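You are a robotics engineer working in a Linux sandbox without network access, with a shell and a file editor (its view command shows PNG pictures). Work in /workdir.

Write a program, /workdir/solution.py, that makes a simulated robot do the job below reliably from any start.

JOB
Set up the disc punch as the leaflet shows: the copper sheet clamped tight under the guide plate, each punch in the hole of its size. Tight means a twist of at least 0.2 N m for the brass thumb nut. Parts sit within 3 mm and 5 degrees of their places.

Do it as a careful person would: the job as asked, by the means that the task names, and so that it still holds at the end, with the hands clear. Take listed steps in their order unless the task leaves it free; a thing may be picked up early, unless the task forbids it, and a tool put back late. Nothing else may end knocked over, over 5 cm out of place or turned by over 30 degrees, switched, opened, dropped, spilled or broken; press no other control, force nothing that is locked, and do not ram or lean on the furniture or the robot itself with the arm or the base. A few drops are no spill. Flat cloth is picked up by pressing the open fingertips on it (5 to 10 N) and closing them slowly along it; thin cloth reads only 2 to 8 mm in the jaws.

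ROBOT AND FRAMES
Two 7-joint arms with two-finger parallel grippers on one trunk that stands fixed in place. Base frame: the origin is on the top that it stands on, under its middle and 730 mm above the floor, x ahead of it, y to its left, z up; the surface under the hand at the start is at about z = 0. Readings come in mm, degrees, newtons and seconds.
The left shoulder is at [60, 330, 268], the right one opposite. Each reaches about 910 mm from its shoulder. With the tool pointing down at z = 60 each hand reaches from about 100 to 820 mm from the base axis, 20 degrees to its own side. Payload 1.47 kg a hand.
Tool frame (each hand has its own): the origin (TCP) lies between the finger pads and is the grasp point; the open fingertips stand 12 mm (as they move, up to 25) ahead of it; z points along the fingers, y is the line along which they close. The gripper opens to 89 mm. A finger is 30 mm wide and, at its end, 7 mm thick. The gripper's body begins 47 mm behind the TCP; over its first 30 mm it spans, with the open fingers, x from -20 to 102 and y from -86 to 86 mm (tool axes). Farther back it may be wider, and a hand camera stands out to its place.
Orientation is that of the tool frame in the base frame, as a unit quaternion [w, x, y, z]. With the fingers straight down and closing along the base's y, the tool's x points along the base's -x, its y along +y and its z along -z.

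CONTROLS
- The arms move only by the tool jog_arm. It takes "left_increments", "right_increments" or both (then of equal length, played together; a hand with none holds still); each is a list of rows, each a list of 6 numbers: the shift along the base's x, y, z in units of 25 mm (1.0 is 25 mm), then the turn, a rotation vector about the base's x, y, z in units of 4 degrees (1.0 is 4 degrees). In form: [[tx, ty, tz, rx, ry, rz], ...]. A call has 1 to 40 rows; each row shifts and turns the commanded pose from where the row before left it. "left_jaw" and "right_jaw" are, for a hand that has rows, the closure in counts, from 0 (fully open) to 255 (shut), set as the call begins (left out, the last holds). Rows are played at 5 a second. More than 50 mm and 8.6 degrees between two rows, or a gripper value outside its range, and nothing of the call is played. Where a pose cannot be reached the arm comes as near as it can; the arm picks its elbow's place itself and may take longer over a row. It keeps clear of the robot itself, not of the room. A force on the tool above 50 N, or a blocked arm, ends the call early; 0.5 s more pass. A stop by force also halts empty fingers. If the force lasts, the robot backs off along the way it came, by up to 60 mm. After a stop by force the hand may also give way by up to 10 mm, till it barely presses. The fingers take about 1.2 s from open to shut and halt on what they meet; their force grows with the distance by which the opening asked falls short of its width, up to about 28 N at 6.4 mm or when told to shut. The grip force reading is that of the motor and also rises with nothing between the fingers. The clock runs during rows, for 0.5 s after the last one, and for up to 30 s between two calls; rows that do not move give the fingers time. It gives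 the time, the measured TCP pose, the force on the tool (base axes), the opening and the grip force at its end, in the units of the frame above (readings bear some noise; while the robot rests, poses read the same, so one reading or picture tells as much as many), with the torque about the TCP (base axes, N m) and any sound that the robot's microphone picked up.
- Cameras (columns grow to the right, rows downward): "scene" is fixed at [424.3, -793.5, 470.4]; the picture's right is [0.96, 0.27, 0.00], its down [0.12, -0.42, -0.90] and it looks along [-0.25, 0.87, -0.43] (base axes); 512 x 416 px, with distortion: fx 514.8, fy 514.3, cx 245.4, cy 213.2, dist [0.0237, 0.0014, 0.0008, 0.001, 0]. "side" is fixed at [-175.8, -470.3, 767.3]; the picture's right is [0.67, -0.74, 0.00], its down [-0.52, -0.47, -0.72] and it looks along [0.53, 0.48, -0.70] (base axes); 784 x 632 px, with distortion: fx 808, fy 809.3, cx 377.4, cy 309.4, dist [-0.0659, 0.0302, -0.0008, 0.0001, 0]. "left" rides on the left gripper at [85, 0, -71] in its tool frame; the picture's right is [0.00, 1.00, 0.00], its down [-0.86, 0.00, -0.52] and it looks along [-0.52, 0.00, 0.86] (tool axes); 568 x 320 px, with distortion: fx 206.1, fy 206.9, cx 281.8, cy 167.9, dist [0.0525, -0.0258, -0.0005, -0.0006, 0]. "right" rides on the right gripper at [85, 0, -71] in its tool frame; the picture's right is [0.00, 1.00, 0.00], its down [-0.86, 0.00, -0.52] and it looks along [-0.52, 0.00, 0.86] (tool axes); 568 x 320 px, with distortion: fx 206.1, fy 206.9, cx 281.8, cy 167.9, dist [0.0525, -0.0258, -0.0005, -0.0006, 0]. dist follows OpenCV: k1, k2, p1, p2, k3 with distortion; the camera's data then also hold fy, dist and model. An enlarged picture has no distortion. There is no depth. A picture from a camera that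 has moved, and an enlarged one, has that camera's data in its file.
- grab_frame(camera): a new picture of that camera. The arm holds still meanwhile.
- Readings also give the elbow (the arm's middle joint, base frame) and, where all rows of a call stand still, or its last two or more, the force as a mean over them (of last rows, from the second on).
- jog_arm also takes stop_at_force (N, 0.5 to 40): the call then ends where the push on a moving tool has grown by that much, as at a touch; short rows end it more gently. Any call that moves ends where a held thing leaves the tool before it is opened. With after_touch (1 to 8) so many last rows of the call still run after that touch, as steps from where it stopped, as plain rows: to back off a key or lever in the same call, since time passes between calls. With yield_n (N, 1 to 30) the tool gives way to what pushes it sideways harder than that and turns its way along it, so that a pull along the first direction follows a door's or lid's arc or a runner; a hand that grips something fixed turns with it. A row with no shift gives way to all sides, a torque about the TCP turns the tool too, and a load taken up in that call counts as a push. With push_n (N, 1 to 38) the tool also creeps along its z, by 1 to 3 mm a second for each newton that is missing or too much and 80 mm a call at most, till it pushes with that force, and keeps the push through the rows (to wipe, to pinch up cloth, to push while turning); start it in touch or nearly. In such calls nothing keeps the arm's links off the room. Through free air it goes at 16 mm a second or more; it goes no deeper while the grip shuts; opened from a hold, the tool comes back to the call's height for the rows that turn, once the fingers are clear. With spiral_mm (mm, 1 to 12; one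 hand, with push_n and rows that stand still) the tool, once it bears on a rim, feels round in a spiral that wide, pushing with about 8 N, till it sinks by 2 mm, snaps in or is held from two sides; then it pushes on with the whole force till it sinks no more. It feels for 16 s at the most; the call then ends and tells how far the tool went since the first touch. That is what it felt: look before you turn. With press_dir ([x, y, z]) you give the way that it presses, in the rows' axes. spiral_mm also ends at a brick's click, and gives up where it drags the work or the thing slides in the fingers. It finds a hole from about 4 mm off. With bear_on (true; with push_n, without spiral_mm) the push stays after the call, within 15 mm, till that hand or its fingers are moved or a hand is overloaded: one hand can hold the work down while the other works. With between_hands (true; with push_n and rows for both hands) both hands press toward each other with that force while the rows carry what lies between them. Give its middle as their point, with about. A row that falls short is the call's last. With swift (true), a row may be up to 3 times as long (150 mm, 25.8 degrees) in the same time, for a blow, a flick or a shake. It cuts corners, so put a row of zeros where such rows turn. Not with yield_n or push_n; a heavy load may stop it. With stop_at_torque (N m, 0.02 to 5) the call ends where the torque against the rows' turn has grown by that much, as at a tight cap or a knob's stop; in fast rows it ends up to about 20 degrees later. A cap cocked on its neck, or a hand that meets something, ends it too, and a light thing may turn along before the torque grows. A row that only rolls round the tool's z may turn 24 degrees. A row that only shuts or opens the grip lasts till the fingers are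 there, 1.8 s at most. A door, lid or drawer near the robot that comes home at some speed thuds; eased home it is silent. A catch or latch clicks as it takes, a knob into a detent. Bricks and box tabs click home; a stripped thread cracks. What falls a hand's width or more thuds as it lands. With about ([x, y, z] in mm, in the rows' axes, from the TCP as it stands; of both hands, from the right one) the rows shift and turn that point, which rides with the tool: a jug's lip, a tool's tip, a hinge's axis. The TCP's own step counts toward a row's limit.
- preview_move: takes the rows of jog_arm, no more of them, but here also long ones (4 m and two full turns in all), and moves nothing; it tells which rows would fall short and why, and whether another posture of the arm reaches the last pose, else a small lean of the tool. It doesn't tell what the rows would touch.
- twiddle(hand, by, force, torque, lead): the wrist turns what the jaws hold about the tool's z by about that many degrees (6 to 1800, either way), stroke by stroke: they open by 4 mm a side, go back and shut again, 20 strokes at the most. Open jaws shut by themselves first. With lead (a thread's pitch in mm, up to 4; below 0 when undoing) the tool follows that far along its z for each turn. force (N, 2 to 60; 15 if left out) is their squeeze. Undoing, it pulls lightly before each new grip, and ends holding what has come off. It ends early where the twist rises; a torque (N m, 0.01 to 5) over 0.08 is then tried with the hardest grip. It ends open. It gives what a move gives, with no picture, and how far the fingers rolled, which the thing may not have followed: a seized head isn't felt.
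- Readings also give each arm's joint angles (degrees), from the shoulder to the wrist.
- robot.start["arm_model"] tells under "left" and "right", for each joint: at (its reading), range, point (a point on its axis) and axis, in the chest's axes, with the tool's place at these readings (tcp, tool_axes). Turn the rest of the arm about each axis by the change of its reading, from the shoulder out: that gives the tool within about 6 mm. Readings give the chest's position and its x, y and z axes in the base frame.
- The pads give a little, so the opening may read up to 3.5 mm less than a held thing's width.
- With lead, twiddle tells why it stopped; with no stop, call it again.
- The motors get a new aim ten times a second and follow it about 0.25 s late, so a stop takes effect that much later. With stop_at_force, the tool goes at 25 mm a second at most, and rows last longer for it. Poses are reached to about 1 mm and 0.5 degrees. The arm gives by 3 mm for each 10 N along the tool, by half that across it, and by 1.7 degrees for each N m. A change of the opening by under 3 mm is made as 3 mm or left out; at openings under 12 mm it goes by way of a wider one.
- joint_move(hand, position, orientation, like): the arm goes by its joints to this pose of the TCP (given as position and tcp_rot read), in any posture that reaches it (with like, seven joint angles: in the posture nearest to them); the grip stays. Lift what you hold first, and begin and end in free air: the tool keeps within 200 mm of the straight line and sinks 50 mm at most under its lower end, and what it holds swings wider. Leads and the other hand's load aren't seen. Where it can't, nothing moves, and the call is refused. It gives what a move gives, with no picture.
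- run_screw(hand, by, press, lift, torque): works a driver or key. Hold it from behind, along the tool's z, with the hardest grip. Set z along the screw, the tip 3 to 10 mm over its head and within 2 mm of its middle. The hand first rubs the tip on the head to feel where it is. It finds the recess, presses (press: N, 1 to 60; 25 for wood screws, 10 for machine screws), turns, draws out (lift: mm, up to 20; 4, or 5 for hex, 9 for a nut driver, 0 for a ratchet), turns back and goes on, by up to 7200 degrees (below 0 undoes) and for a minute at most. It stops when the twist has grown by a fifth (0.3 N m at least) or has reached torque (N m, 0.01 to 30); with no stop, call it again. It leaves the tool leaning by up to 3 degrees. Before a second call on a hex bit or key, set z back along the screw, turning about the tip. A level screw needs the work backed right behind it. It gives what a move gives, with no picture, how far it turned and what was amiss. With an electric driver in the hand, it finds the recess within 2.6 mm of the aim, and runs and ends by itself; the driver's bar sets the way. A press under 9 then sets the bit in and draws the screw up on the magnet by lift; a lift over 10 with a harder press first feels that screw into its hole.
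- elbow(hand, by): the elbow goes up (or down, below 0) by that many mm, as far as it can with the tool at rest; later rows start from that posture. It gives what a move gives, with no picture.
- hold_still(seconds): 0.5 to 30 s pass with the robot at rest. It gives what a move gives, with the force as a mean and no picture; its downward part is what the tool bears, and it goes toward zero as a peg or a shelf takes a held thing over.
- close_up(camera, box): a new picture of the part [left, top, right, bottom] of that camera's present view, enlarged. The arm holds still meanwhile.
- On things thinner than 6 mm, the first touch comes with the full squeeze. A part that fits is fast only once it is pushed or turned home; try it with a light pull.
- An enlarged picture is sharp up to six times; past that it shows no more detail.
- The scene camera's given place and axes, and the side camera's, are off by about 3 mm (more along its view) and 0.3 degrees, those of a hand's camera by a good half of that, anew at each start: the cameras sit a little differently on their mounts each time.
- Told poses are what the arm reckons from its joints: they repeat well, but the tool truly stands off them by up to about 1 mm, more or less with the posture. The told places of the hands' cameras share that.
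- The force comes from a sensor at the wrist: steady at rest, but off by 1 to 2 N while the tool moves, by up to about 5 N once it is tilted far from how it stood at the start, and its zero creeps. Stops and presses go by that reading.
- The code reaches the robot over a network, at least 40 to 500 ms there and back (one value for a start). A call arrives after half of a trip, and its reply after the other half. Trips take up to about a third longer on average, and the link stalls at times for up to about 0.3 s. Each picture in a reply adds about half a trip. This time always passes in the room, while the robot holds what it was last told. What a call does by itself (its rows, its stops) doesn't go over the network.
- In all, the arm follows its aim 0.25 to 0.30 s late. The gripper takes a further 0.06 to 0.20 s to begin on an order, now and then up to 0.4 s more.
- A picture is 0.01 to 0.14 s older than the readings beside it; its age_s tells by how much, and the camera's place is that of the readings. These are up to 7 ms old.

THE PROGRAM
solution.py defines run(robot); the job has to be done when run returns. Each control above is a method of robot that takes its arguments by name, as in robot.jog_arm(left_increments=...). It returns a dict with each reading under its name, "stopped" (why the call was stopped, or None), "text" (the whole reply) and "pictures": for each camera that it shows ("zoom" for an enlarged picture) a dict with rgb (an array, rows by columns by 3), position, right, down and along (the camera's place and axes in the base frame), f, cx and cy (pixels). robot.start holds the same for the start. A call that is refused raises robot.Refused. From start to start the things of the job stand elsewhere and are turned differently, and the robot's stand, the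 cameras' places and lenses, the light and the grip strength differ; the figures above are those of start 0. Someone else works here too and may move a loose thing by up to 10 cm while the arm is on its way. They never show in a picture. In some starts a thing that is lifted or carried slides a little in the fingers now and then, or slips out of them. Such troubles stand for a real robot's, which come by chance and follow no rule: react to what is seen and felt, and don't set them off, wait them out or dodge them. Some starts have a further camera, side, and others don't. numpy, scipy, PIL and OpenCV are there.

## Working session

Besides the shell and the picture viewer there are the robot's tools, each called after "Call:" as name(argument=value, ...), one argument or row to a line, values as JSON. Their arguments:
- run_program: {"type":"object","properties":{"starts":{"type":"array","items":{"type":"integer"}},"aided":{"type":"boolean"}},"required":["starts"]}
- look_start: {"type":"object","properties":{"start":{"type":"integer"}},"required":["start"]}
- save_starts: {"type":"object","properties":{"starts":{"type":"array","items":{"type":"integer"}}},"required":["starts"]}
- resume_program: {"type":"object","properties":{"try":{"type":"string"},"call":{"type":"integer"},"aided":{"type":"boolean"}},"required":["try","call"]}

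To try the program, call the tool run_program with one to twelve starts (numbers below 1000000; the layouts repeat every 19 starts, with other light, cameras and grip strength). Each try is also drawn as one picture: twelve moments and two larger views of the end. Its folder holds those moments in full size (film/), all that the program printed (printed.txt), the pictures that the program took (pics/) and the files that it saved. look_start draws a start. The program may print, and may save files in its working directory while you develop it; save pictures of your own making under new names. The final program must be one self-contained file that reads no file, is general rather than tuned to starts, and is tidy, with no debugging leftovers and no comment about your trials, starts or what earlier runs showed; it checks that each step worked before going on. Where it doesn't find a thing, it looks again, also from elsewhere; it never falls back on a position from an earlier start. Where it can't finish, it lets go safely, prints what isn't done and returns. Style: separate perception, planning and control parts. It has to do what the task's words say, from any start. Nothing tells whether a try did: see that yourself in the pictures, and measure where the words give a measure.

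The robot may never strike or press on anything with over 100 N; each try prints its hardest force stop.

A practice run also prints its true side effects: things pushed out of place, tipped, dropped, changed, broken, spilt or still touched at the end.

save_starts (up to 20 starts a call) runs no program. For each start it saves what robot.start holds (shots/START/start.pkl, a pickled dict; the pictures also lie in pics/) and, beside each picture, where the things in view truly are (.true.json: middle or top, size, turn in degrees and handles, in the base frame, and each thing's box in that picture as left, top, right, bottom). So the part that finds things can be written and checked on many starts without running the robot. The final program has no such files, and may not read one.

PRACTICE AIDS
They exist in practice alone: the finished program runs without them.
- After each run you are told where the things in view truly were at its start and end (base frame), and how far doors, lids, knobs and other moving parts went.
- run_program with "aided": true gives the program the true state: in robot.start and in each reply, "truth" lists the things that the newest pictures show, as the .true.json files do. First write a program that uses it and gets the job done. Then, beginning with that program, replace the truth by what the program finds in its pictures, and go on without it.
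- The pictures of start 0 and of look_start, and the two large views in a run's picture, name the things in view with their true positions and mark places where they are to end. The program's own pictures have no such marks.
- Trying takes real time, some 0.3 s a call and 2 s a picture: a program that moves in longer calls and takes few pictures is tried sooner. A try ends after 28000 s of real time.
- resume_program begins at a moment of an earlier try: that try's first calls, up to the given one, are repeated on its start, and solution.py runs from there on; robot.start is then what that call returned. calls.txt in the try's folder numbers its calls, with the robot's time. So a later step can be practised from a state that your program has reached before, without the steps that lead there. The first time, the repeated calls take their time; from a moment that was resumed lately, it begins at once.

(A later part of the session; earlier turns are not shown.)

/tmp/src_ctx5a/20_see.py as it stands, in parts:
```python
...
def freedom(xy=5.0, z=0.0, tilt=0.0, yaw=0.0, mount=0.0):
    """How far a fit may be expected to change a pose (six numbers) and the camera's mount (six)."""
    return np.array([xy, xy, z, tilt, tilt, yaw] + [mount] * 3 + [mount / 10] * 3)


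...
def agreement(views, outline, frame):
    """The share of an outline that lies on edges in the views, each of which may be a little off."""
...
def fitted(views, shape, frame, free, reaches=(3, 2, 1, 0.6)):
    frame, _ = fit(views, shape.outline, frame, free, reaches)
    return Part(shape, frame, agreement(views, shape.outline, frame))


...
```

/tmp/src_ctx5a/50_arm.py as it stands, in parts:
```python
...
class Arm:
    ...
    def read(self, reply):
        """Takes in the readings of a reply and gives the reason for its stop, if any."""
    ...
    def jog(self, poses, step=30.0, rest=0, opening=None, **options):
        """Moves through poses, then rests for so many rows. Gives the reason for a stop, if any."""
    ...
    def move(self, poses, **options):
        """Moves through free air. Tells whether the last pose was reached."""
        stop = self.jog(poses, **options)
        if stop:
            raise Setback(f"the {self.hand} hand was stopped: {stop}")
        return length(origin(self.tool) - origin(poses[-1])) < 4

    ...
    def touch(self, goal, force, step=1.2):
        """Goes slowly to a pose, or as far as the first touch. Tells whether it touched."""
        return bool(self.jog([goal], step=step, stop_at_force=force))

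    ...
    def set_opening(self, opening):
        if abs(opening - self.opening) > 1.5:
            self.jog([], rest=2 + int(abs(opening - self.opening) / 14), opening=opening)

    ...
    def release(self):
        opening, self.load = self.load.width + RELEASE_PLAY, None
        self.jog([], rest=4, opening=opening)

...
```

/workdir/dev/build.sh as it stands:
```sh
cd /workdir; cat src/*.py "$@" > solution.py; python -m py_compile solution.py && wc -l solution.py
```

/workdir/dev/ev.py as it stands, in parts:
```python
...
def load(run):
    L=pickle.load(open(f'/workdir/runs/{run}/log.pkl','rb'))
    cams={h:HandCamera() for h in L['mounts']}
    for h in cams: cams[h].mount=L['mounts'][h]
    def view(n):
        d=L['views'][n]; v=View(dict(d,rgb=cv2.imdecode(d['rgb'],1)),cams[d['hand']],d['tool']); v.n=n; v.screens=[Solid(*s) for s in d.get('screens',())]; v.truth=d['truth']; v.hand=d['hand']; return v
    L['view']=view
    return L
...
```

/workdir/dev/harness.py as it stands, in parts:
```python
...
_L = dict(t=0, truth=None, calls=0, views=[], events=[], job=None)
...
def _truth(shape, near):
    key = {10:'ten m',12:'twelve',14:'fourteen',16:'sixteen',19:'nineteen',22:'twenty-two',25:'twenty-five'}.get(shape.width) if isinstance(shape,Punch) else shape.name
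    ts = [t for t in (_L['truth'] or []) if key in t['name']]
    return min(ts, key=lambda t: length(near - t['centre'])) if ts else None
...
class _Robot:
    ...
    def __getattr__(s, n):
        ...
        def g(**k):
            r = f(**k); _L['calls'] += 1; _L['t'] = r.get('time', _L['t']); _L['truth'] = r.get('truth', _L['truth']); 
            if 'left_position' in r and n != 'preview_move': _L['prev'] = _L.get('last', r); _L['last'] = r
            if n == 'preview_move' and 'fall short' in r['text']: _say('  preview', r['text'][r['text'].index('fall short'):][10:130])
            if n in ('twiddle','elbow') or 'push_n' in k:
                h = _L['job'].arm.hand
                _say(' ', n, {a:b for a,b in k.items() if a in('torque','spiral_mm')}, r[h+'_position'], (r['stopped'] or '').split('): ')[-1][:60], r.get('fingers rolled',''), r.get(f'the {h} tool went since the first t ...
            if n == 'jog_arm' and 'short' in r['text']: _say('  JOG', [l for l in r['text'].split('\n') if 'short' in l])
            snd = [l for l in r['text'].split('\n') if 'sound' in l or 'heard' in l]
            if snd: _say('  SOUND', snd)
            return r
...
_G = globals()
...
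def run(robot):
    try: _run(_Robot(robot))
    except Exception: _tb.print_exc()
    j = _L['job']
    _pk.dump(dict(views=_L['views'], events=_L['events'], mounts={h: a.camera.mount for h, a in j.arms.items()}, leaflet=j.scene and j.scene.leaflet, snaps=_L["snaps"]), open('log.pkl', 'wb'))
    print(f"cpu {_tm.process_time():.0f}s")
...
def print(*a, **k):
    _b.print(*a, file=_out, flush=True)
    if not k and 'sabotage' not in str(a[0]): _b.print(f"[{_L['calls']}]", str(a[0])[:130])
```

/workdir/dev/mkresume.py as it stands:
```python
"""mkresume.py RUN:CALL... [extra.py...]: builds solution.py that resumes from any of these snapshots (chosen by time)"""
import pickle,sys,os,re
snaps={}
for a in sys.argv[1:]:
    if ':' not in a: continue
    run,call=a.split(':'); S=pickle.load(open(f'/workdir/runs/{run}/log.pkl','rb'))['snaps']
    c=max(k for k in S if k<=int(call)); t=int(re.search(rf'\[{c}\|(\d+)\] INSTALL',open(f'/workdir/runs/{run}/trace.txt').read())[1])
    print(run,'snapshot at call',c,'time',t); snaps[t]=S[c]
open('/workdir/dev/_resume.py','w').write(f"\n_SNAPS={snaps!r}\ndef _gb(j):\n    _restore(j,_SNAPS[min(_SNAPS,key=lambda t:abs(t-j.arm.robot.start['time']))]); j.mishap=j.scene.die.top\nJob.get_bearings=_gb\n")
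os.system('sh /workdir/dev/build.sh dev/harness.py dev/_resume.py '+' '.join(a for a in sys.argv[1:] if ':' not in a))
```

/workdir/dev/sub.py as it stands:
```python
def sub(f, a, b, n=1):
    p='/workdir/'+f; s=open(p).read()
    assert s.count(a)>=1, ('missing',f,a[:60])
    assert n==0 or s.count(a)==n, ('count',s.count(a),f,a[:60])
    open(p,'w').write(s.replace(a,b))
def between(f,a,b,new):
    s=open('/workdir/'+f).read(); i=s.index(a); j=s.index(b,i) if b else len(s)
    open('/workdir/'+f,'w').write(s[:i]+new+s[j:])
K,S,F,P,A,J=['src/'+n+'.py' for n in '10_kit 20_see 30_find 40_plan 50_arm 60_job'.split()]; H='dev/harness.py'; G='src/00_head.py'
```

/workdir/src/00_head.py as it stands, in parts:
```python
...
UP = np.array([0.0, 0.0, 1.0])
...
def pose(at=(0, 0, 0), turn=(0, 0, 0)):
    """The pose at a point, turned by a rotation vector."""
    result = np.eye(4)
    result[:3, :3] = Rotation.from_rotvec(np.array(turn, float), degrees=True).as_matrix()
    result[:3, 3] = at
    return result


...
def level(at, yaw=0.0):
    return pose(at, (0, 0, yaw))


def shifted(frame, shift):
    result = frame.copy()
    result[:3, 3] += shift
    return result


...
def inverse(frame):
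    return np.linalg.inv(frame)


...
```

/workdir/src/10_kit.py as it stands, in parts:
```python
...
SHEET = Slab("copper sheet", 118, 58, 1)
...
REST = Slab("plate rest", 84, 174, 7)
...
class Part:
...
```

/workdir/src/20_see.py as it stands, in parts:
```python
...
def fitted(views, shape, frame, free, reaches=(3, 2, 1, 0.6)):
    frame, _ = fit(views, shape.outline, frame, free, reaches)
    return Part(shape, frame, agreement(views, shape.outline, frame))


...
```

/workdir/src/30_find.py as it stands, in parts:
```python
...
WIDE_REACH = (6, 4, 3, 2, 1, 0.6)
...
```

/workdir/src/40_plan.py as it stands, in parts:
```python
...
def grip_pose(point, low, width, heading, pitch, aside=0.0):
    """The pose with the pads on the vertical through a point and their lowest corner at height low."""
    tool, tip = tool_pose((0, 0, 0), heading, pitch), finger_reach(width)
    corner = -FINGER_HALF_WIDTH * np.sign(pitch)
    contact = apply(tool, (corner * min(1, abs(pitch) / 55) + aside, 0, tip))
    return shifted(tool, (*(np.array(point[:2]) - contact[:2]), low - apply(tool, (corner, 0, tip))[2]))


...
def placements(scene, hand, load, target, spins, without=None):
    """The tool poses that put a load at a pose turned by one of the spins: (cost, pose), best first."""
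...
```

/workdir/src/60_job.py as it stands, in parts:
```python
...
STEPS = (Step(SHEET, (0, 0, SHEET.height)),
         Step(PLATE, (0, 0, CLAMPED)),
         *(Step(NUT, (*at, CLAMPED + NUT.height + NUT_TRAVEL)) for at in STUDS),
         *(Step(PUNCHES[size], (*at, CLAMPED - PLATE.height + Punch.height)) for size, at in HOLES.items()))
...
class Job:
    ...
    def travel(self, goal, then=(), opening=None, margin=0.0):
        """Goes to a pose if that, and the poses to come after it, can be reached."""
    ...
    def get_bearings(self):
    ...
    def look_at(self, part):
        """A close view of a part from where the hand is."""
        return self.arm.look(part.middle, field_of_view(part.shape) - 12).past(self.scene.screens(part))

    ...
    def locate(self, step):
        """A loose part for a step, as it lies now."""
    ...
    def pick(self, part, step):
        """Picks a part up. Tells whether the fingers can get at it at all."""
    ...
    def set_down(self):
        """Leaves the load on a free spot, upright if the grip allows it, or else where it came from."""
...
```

```bash
cd /workdir && python - <<'EOF'
exec(open('/workdir/dev/sub.py').read())
sub(S,'''    return Part(shape, frame, agreement(views, shape.outline, frame))
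''','''    share = agreement(views, shape.outline, frame)
    return Part(shape, frame, share ** 2 if shape is SHEET else share)  # half the sheet's edges fit the die
''')
sub(H,"            r = f(**k); _L['calls'] += 1;","            if _L['calls'] > _G.get('_MAX', 1500): raise RuntimeError('call cap')\n            r = f(**k); _L['calls'] += 1;")
sub(H,"    except Exception: _tb.print_exc()","    except Exception: _b.print(_tb.format_exc()[-400:])")
EOF
cat > dev/x_sheet.py <<'EOF'

def _work(j):
    j.get_bearings(); step = STEPS[0]
    part = j.locate(step); j.pick(part, step); arm = j.arm
    del j.scene.holders[REST][1:]; j.scene.holders['x'] = j.scene.holders.pop(REST)
    j.set_down(); part = j.scene.loose[-1]; part.pose[2, 3] = 1
    for push, squeeze, pitch in ((6,2.4,0),(12,2.4,0),(25,2.4,0),(12,4.5,0),(25,4.5,0),(12,2.4,20),(25,2.4,20),(25,4.5,20),(25,7,0)):
        T = part.pose @ grip_pose((0,0), -1, 58, 0, pitch)
        if T[:3,0] @ arm.tool[:3,0] < 0: T = part.pose @ grip_pose((0,0), -1, 58, 180, pitch)
        arm.move([shifted(T, 55*UP)], opening=72, rest=3)
        v = j.look_at(part); p = fitted([v], SHEET, part.pose, freedom(yaw=3), WIDE_REACH); T = p.pose @ inverse(part.pose) @ T; part.pose = p.pose
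        arm.move([shifted(T, 8*UP)], opening=63, rest=3, step=10)
        arm.touch(shifted(T, -6*UP), force=4, step=0.8); z0 = arm.tool[2,3]
        arm.jog([], rest=8, push_n=push, bear_on=True, press_dir=[0,0,-1]); z1 = arm.tool[2,3]
        arm.jog([], rest=8, push_n=push, bear_on=True, press_dir=[0,0,-1], opening=58-squeeze)
        R = lambda: f"z{arm.tool[2,3]:.1f} w{arm.opening} f{_L['last'][arm.hand+'_grip_force']} Fz{_L['last'][arm.hand+'_wrist_force'][2]}"
        a = R(); stop = arm.jog([shifted(T, 12*UP)], step=2, rest=10); j.look_at(part)
        _b.print(push, squeeze, pitch, f"{z0:.1f} {z1:.1f}", a, '->', R(), stop[-25:], _truth(SHEET, part.top)['centre'], _truth(SHEET, part.top).get('tilt'))
        arm.jog([shifted(T, 2*UP)], step=2); arm.set_opening(66)
Job.work = _work
EOF
python dev/mkresume.py 034_start20:80 dev/x_sheet.py
```

```text
2038 solution.py
034_start20 snapshot at call 66 time 122
```

Call:
resume_program(
  try="034_start20",
  call=66,
  aided=true,
)

```text
start 20: the program ran to its end; ended at 338 s after 123 calls; force stops 0; side effects: none; picture: runs/035_start20/film.png
truly, at the start (base frame, mm): copper sheet middle [279.0, 186.0, 17.0], turned -88.0 degrees; guide plate middle [379.0, 189.0, 21.0], turned -88.0 degrees; ten millimetre punch middle [334.0, -222.0, 35.0], turned -82.0 degrees; twelve millimetre punch middle [344.0, -294.0, 35.0], turned -82.0 degrees; fourteen millimetre punch middle [339.0, -258.0, 35.0], turned -82.0 degrees; sixteen millimetre punch middle [195.0, -148.0, 30.0], turned 14.0 degrees; nineteen millimetre punch middle [190.0, -101.0, 30.0], turned -153.0 degrees; twenty-two millimetre punch middle [253.0, -241.0, 30.0], turned -147.0 degrees; twenty-five millimetre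 punch middle [211.0, -55.0, 30.0], turned 80.0 degrees; brass thumb nut middle [226.0, 41.0, 9.0], turned 95.0 degrees; brass thumb nut middle [397.0, -117.0, 9.0], turned 32.0 degrees; punch leaflet middle [532.0, -48.0, 133.0], turned -90.0 degrees; punch stand middle [360.0, -237.0, 10.0], turned -82.0 degrees; plate rest middle [329.0, 188.0, 8.0], turned -88.0 degrees; blue t-shirt middle [288.0, -548.0, 27.0], its own corners (two of the hem, then the upper outer ends) [[337.0, -493.0, 39.0], [338.0, -644.0, 6.0], [192.0, -563.0, 5.0], [320.0, -474.0, 31.0]], the middle of its top edge [333.0, -482.0, 6.0], 25% lying open
truly, at the end (base frame, mm): copper sheet middle [292.0, 186.0, 35.0], turned -88.0 degrees; guide plate middle [370.0, 190.0, 21.0], turned -88.0 degrees; ten millimetre punch middle [334.0, -222.0, 35.0], turned -82.0 degrees; twelve millimetre punch middle [344.0, -294.0, 35.0], turned -82.0 degrees; fourteen millimetre punch middle [339.0, -258.0, 35.0], turned -82.0 degrees; sixteen millimetre punch middle [195.0, -148.0, 30.0], turned 14.0 degrees; nineteen millimetre punch middle [190.0, -101.0, 30.0], turned -153.0 degrees; twenty-two millimetre punch middle [253.0, -241.0, 30.0], turned -147.0 degrees; twenty-five millimetre punch middle [211.0, -55.0, 30.0], turned 80.0 degrees; brass thumb nut middle [226.0, 41.0, 9.0], turned 95.0 degrees; brass thumb nut middle [397.0, -117.0, 9.0], turned 32.0 degrees; blue t-shirt middle [288.0, -548.0, 27.0], its own corners (two of the hem, then the upper outer ends) [[337.0, -493.0, 39.0], [338.0, -644.0, 6.0], [192.0, -563.0, 5.0], [320.0, -474.0, 31.0]], the middle of its top edge [333.0, -482.0, 6.0], 25% lying open; shirt tray middle [190.0, -556.0, 20.0], turned -90.0 degrees; gold end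 ball middle [190.0, 542.0, 7.0], turned -90.0 degrees; pendant bar middle [343.0, 688.0, 53.0], turned -90.0 degrees; gold end ball middle [194.0, 484.0, 7.0], turned -90.0 degrees
6 2.4 0 26.4 25.9 z27.6 w57.5 f8.3 Fz5.2 -> z31.4 w57.5 f7.2 Fz-0.7  [275.0, 187.0, 20.0] 0
12 2.4 0 26.5 25.2 z27.1 w58.0 f9.1 Fz13.6 -> z28.5 w58.0 f9.4 Fz-1.0  [271.0, 187.0, 18.0] 1
25 2.4 0 26.5 20.6 z21.3 w66.4 f21.9 Fz25.4 -> z27.7 w57.5 f8.6 Fz6.8  [268.0, 187.0, 20.0] 7
12 4.5 0 33.9 31.0 z31.1 w56.4 f8.3 Fz12.1 -> z31.4 w55.2 f2.5 Fz5.8  [270.0, 185.0, 17.0] 0
25 4.5 0 27.4 27.8 z26.9 w56.8 f9.6 Fz25.1 -> z27.9 w55.2 f0.0 Fz2.5 e is now the measured one [274.0, 183.0, 17.0] 0
12 2.4 20 34.4 28.5 z30.9 w56.8 f5.6 Fz16.7 -> z33.1 w55.6 f0.4 Fz-0.5 e is now the measured one [299.0, 184.0, 35.0] 90
25 2.4 20 30.2 25.1 z25.3 w67.6 f25.8 Fz37.5 -> z32.8 w56.0 f0.2 Fz-0.1 e is now the measured one [295.0, 184.0, 35.0] 95
25 4.5 20 30.0 27.3 z29.0 w60.8 f24.0 Fz26.7 -> z32.5 w54.0 f0.1 Fz1.6 e is now the measured one [293.0, 186.0, 35.0] 88
25 7 0 26.5 24.7 z28.0 w53.6 f9.8 Fz26.4 -> z29.0 w50.0 f0.3 Fz2.7 e is now the measured one [292.0, 186.0, 35.0] 91
[116] The disc punch is set up.
[123] cpu 3s
```

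```bash
cd /workdir && python - <<'EOF'
exec(open('/workdir/dev/sub.py').read())
between('dev/x_sheet.py','    del j.scene','    for push','''    target = level((400, 60, 1), 0)
    T = placements(j.scene, arm.hand, arm.load, shifted(target, 9*UP), (0,180))[0][1]
    j.travel(shifted(T, 40*UP)); arm.move([T], step=8); part = Part(SHEET, shifted(T @ arm.load.grip, -9*UP)); arm.release(); j.scene.loose.append(part)
''')
EOF
python dev/mkresume.py 034_start20:80 dev/x_sheet.py
```

```text
2039 solution.py
034_start20 snapshot at call 66 time 122
```

Call:
resume_program(
  try="034_start20",
  call=66,
  aided=true,
)

```text
start 20: the program ran to its end; ended at 354 s after 118 calls; force stops 0; side effects: none; picture: runs/036_start20/film.png
truly, at the start (base frame, mm): copper sheet middle [279.0, 186.0, 17.0], turned -88.0 degrees; guide plate middle [379.0, 189.0, 21.0], turned -88.0 degrees; ten millimetre punch middle [334.0, -222.0, 35.0], turned -82.0 degrees; twelve millimetre punch middle [344.0, -294.0, 35.0], turned -82.0 degrees; fourteen millimetre punch middle [339.0, -258.0, 35.0], turned -82.0 degrees; sixteen millimetre punch middle [195.0, -148.0, 30.0], turned 14.0 degrees; nineteen millimetre punch middle [190.0, -101.0, 30.0], turned -153.0 degrees; twenty-two millimetre punch middle [253.0, -241.0, 30.0], turned -147.0 degrees; twenty-five millimetre punch middle [211.0, -55.0, 30.0], turned 80.0 degrees; brass thumb nut middle [226.0, 41.0, 9.0], turned 95.0 degrees; brass thumb nut middle [397.0, -117.0, 9.0], turned 32.0 degrees; punch leaflet middle [532.0, -48.0, 133.0], turned -90.0 degrees; punch stand middle [360.0, -237.0, 10.0], turned -82.0 degrees; plate rest middle [329.0, 188.0, 8.0], turned -88.0 degrees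; blue t-shirt middle [288.0, -548.0, 27.0], its own corners (two of the hem, then the upper outer ends) [[337.0, -493.0, 39.0], [338.0, -644.0, 6.0], [192.0, -563.0, 5.0], [320.0, -474.0, 31.0]], the middle of its top edge [333.0, -482.0, 6.0], 25% lying open
truly, at the end (base frame, mm): copper sheet middle [379.0, 76.0, 5.0], turned 175.0 degrees; guide plate middle [378.0, 194.0, 21.0], turned -87.0 degrees; ten millimetre punch middle [334.0, -222.0, 35.0], turned -82.0 degrees; twelve millimetre punch middle [344.0, -294.0, 35.0], turned -82.0 degrees; fourteen millimetre punch middle [339.0, -258.0, 35.0], turned -82.0 degrees; sixteen millimetre punch middle [195.0, -148.0, 30.0], turned 14.0 degrees; nineteen millimetre punch middle [190.0, -101.0, 30.0], turned -153.0 degrees; twenty-two millimetre punch middle [253.0, -241.0, 30.0], turned -147.0 degrees; twenty-five millimetre punch middle [211.0, -55.0, 30.0], turned 80.0 degrees; brass thumb nut middle [226.0, 41.0, 9.0], turned 95.0 degrees; brass thumb nut middle [397.0, -117.0, 9.0], turned 32.0 degrees; blue t-shirt middle [288.0, -548.0, 27.0], its own corners (two of the hem, then the upper outer ends) [[337.0, -493.0, 39.0], [338.0, -644.0, 6.0], [192.0, -563.0, 5.0], [320.0, -474.0, 31.0]], the middle of its top edge [333.0, -482.0, 6.0], 25% lying open; shirt tray middle [190.0, -556.0, 20.0], turned -90.0 degrees; purple t-shirt middle [97.0, -565.0, 24.0], its own corners (two of the hem, then the upper outer ends) [[52.0, -543.0, 5.0], [84.0, -547.0, 6.0], [35.0, -534.0, 7.0], [127.0, -619.0, 5.0]], the middle of its top edge [104.0, -496.0, 6.0], 28% lying open; pendant leaflet middle [531.0, 547.0, 133.0], turned -90.0 degrees; findings block middle [343.0, 712.0, 12.0], turned -90.0 degrees
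6 2.4 0 20.2 20.3 z21.3 w58.0 f8.7 Fz5.8 -> z30.1 w58.0 f8.2 Fz-1.0  [390.0, 62.0, 14.0] 5
12 2.4 0 20.4 20.3 z21.5 w58.0 f8.8 Fz13.1 -> z27.3 w58.0 f7.9 Fz-0.7  [388.0, 64.0, 12.0] 5
25 2.4 0 20.2 19.3 z21.1 w58.4 f10.9 Fz24.9 -> z22.7 w58.0 f9.6 Fz-1.0  [387.0, 65.0, 7.0] 5
12 4.5 0 20.1 19.6 z21.2 w58.0 f16.4 Fz12.0 -> z27.2 w58.0 f16.1 Fz-1.0  [385.0, 64.0, 11.0] 5
25 4.5 0 20.4 19.4 z21.3 w58.0 f15.7 Fz25.0 -> z22.3 w58.0 f15.7 Fz-0.7  [385.0, 64.0, 7.0] 5
12 2.4 20 24.2 24.1 z25.4 w57.3 f3.9 Fz13.3 -> z31.6 w56.8 f3.7 Fz-1.0  [383.0, 64.0, 11.0] 11
25 2.4 20 24.3 23.8 z25.2 w57.5 f8.7 Fz25.9 -> z26.6 w55.2 f2.0 Fz1.4  [381.0, 65.0, 6.0] 11
25 4.5 20 24.3 23.5 z25.4 w57.3 f13.6 Fz25.9 -> z27.0 w54.7 f0.2 Fz2.5 e is now the measured one [380.0, 71.0, 5.0] 9
25 7 0 20.3 19.6 z22.4 w54.0 f14.0 Fz24.0 -> z24.5 w50.4 f3.8 Fz6.8  [379.0, 74.0, 6.0] 11
[111] The disc punch is set up.
[118] cpu 2s
```

```bash
cd /workdir && wc -l src/*.py && cat dev/build.sh && cat src/00_head.py src/10_kit.py
```

```text
  108 src/00_head.py
  205 src/10_kit.py
  318 src/20_see.py
  173 src/30_find.py
  469 src/40_plan.py
  156 src/50_arm.py
  486 src/60_job.py
 1915 total
cd /workdir; cat src/*.py "$@" > solution.py; python -m py_compile solution.py && wc -l solution.py
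"""Sets up the disc punch: sheet, guide plate, two thumb nuts, seven punches.

Lengths are in mm and angles in degrees. A pose is a 4 x 4 matrix in the base frame.
"""
import copy
import heapq
import itertools
from collections import Counter
from contextlib import suppress
from dataclasses import dataclass, field, replace
from functools import cache, cached_property

import cv2
import numpy as np
from scipy import ndimage
from scipy.spatial.transform import Rotation

# ======================================================================================
# Geometry
# ======================================================================================

UP = np.array([0.0, 0.0, 1.0])
ONES = np.ones(3, np.float32)


def pose(at=(0, 0, 0), turn=(0, 0, 0)):
    """The pose at a point, turned by a rotation vector."""
    result = np.eye(4)
    result[:3, :3] = Rotation.from_rotvec(np.array(turn, float), degrees=True).as_matrix()
    result[:3, 3] = at
    return result


UPRIGHT, UPSIDE_DOWN = pose(), pose(turn=(0, 180, 0))


def level(at, yaw=0.0):
    return pose(at, (0, 0, yaw))


def shifted(frame, shift):
    result = frame.copy()
    result[:3, 3] += shift
    return result


def apply(frame, points):
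    return np.asarray(points) @ frame[:3, :3].T + frame[:3, 3]


def inverse(frame):
    return np.linalg.inv(frame)


def origin(frame):
    return frame[:3, 3]


def turn_of(frame):
    return Rotation.from_matrix(frame[:3, :3]).as_rotvec(degrees=True)


def bearing(vector):
    return float(np.degrees(np.arctan2(vector[1], vector[0])))


def yaw_of(frame):
    return bearing(frame[:, 0])


def tilt_of(frame):
    return float(np.degrees(np.arccos(np.clip(frame[2, 2], -1, 1))))


def direction(degrees):
    return np.array([np.cos(np.radians(degrees)), np.sin(np.radians(degrees)), 0.0])


def wrapped(degrees):
    return (degrees + 180) % 360 - 180


def length(vectors):
    return np.linalg.norm(vectors, axis=-1)


def unit(vectors):
    return vectors / (length(vectors)[..., None] + 1e-9)


def alike(frame, other):
    difference = inverse(frame) @ other
    return length(origin(difference)) < 20 and length(turn_of(difference)) < 12


def tool_pose(at, heading, pitch=0.0, roll=0.0):
    """Fingers down, with the hand camera looking along the heading; pitch raises the camera."""
    return level(at, heading) @ pose(turn=(0, 180, 0)) @ pose(turn=(roll, pitch, 0))


def tool_angles(frame):
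    """Heading, pitch and roll of a tool pose."""
    quaternion = Rotation.from_matrix(frame[:3, :3] * [-1, 1, -1]).as_quat()
    heading = wrapped(2 * np.degrees(np.arctan2(quaternion[2], quaternion[3])))
    roll, pitch, _ = turn_of(inverse(tool_pose((0, 0, 0), heading)) @ frame)
    return heading, pitch, roll


# ======================================================================================
# The kit. A shape's frame lies in the middle of its top face, with z up.
#
# An outline is an array with one row for each edge point: the point, the edge's direction,
# and 1 where the side to the left of that direction is known to be the darker one.
# ======================================================================================


def line(start, end, dark=0, count=24):
    start, end = np.array(start, float), np.array(end, float)
    points = start + np.outer(np.linspace(0.06, 0.94, count), end - start)
    return np.c_[points, np.tile(unit(end - start), (count, 1)), np.full(count, dark)]


def arc(centre, radius, start=0.0, end=2 * np.pi, dark=0, count=24):
    angles = start + (end - start) * (np.arange(count) + 0.5) / count
    spokes = np.c_[np.cos(angles), np.sin(angles), np.zeros(count)]
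    along = np.cross(UP, spokes) * np.sign(end - start)
    return np.c_[centre + radius * spokes, along, np.full(count, dark)]


def beside_disc(rows, eye, z, radius):
    """Those rows that a level disc about the axis doesn't hide from the eye."""
    sight = eye - rows[:, :3]
    share = (z - rows[:, 2]) / (sight[:, 2] + 1e-9)
    crossing = rows[:, :2] + share[:, None] * sight[:, :2]
    return rows[(share < 0) | (share > 1) | (length(crossing) > radius)]


class Cylinder:
    """The edges of an upright cylinder as an eye sees them."""

    def __init__(self, eye, radius):
        self.radius = radius
        middle = np.arctan2(eye[1], eye[0])
        half = np.arccos(min(0.999, radius / max(length(eye[:2]), 1e-6)))
        self.left, self.right = middle - half, middle + half

    def near_rim(self, z, **style):
        return arc(z * UP, self.radius, self.left, self.right, **style)

    def far_rim(self, z, **style):
        return arc(z * UP, self.radius, self.right, self.left + 2 * np.pi, **style)

    def sides(self, low, high, **style):
        left, right = (self.radius * direction(np.degrees(a)) for a in (self.left, self.right))
        return np.vstack([line(right + low * UP, right + high * UP, **style),
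                          line(left + high * UP, left + low * UP, **style)])


@dataclass(frozen=True)
class Slab:
    name: str
    length: float
    width: float
    height: float
    holes: tuple = ()

    def outline(self, eye):
        """The face that is turned to the eye."""
        z, way = (0, 1) if eye[2] > -self.height / 2 else (-self.height, -1)
        corners = np.array([[1, -1, 1], [1, 1, 1], [-1, 1, 1], [-1, -1, 1]])
        corners = corners * [self.length / 2, self.width / 2, z]
        sides = [line(corners[i - 1], corners[i]) for i in range(4)]
        holes = self.holes if abs(unit(eye)[2]) > 0.3 else ()
        return np.vstack(sides + [arc((x, y, z), r, 0, way * 2 * np.pi, dark=1) for x, y, r in holes])


@dataclass(frozen=True)
class Punch:
    width: int
    height = 60.0
    cap = 14.0
    bevel = 1.5

    @property
    def name(self):
        return f"{self.width} mm punch"

    def outline(self, eye):
        body = Cylinder(eye, self.width / 2)
        steep = abs(eye[2]) > length(eye[:2]) + body.radius
        end, z = (body, -self.bevel) if steep else (Cylinder(eye, body.radius - self.bevel), 0)
        if eye[2] > 0:
            crown = end.far_rim(z, dark=1)
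        else:
            crown = arc(z * UP, end.radius, end.right, end.left, dark=1)
        if eye[2] > -self.height:
            foot = body.near_rim(-self.height, count=16)
        else:
            foot = arc(-self.height * UP, body.radius - 0.2, count=40 if steep else 24)
        if length(eye[:2]) - body.radius < 0.08 * abs(eye[2]):
            return crown if eye[2] > 0 else foot
        upper = np.vstack([crown, body.near_rim(-self.cap, dark=1),
                           body.sides(-self.cap, -self.bevel, dark=1, count=6),
                           body.sides(-self.height, -self.cap, count=14)])
        return np.vstack([foot, upper[::3] if steep and eye[2] < 0 else upper])


@dataclass(frozen=True)
class Nut:
    name = "thumb nut"
    width = 26.0
    height = 17.0
    head = 10.0
    face = 24.2
    hub = 16.0
    bore = 8.4

    def outline(self, eye):
        head, face, hub = (Cylinder(eye, width / 2) for width in (self.width, self.face, self.hub))
        sides = head.sides(1 - self.head, -1, count=3 if abs(eye[2]) > length(eye[:2]) else 8)
        neck = np.vstack([hub.sides(-self.height, -self.head, count=6),
                          hub.near_rim(-self.height, count=14)])
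        if eye[2] < -self.height - 0.2 * length(eye[:2]):
            shoulder = arc(-self.head * UP, face.radius, count=30)
            for z in np.linspace(-self.height, -self.head - 1, 4):
                shoulder = beside_disc(shoulder, eye, z, hub.radius)
            return np.vstack([sides, neck, shoulder, face.near_rim(0, count=16),
                              hub.far_rim(-self.height, count=10),
                              arc(-self.height * UP, self.bore / 2, 2 * np.pi, 0, dark=1, count=16)])
        neck = beside_disc(neck, eye, -self.head, head.radius)
        if eye[2] < 0.2 * length(eye[:2]):
            return np.vstack([sides, neck, face.near_rim(0), face.near_rim(-self.head, count=16)])
        return np.vstack([sides, neck, arc(0 * UP, face.radius, count=40),
                          arc(0 * UP, self.bore / 2, dark=1), head.near_rim(1 - self.head, count=12)])


# Along the plate, x runs to the right of someone who faces the red stripe, and y away from them.
HOLES = {25: (36.0, 11.5), 22: (-3.0, 11.5), 19: (-38.0, 11.5),
         16: (40.5, -16.0), 14: (12.0, -16.0), 12: (-15.0, -16.0), 10: (-40.5, -16.0)}
STUDS = ((-66.0, 0.0), (66.0, 0.0))
STUD_WIDTH, STUD_HEIGHT, THREAD_LEAD = 8.0, 28.0, 1.25

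DIE = Slab("die", 156, 56, 26, tuple((*at, size / 2 + 0.2) for size, at in HOLES.items()))
DIE_BASE = Slab("die base", 196, 74, 7)
SHEET = Slab("copper sheet", 118, 58, 1)
PLATE = Slab("guide plate", 156, 56, 11,
             tuple((*at, size / 2 + 1) for size, at in HOLES.items())
             + tuple((*at, 5.05) for at in STUDS))
NUT = Nut()
PUNCHES = {size: Punch(size) for size in HOLES}
REST = Slab("plate rest", 84, 174, 7)
REST_BAR = Slab("bar of the rest", 12, 44, 16)
STAND = Slab("punch stand", 152, 96, 20)
LEAFLET_WIDTH, LEAFLET_HEIGHT, LEAFLET_DEPTH = 420.0, 265.0, 193.0


@dataclass
class Solid:
    """A box or a cylinder, given by the pose of its middle and its half sizes."""

    pose: np.ndarray
    half: tuple
    round: bool = False

    def distance(self, points):
        local = np.abs((points - origin(self.pose)) @ self.pose[:3, :3])
        if self.round:
            local[..., 0], local[..., 1] = length(local[..., :2]), 0
        excess = local - self.half
        return length(np.maximum(excess, 0)) + np.minimum(excess.max(axis=-1), 0)


@dataclass(eq=False)
class Part:
    shape: object
    pose: np.ndarray
    quality: float = 0.0

    @property
    def top(self):
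        return origin(self.pose)

    @property
    def middle(self):
        return apply(self.pose, -self.shape.height / 2 * UP)

    @property
    def solid(self):
        shape, slab = self.shape, isinstance(self.shape, Slab)
        size = np.array([shape.length if slab else shape.width, shape.width, shape.height])
        return Solid(shifted(self.pose, self.middle - self.top), size / 2, round=not slab)

    @property
    def bottom(self):
        """The height of the lowest point."""
        solid, rise = self.solid, np.abs(self.pose[2, :3])
        if solid.round:
            rise = np.array([length(rise[:2]), 0, rise[2]])
        return self.middle[2] - rise @ solid.half


def faces(slab):
    """The frames of those faces of a slab that can be told apart."""
    return (UPRIGHT, shifted(UPSIDE_DOWN, -slab.height * UP)) if slab.holes else (UPRIGHT,)


def symmetries(shape):
    """The turns about its axis that leave a shape as it is."""
    if shape is PLATE:
        return (0,)
    return (0, 180) if shape is SHEET else range(0, 360, 15)
```

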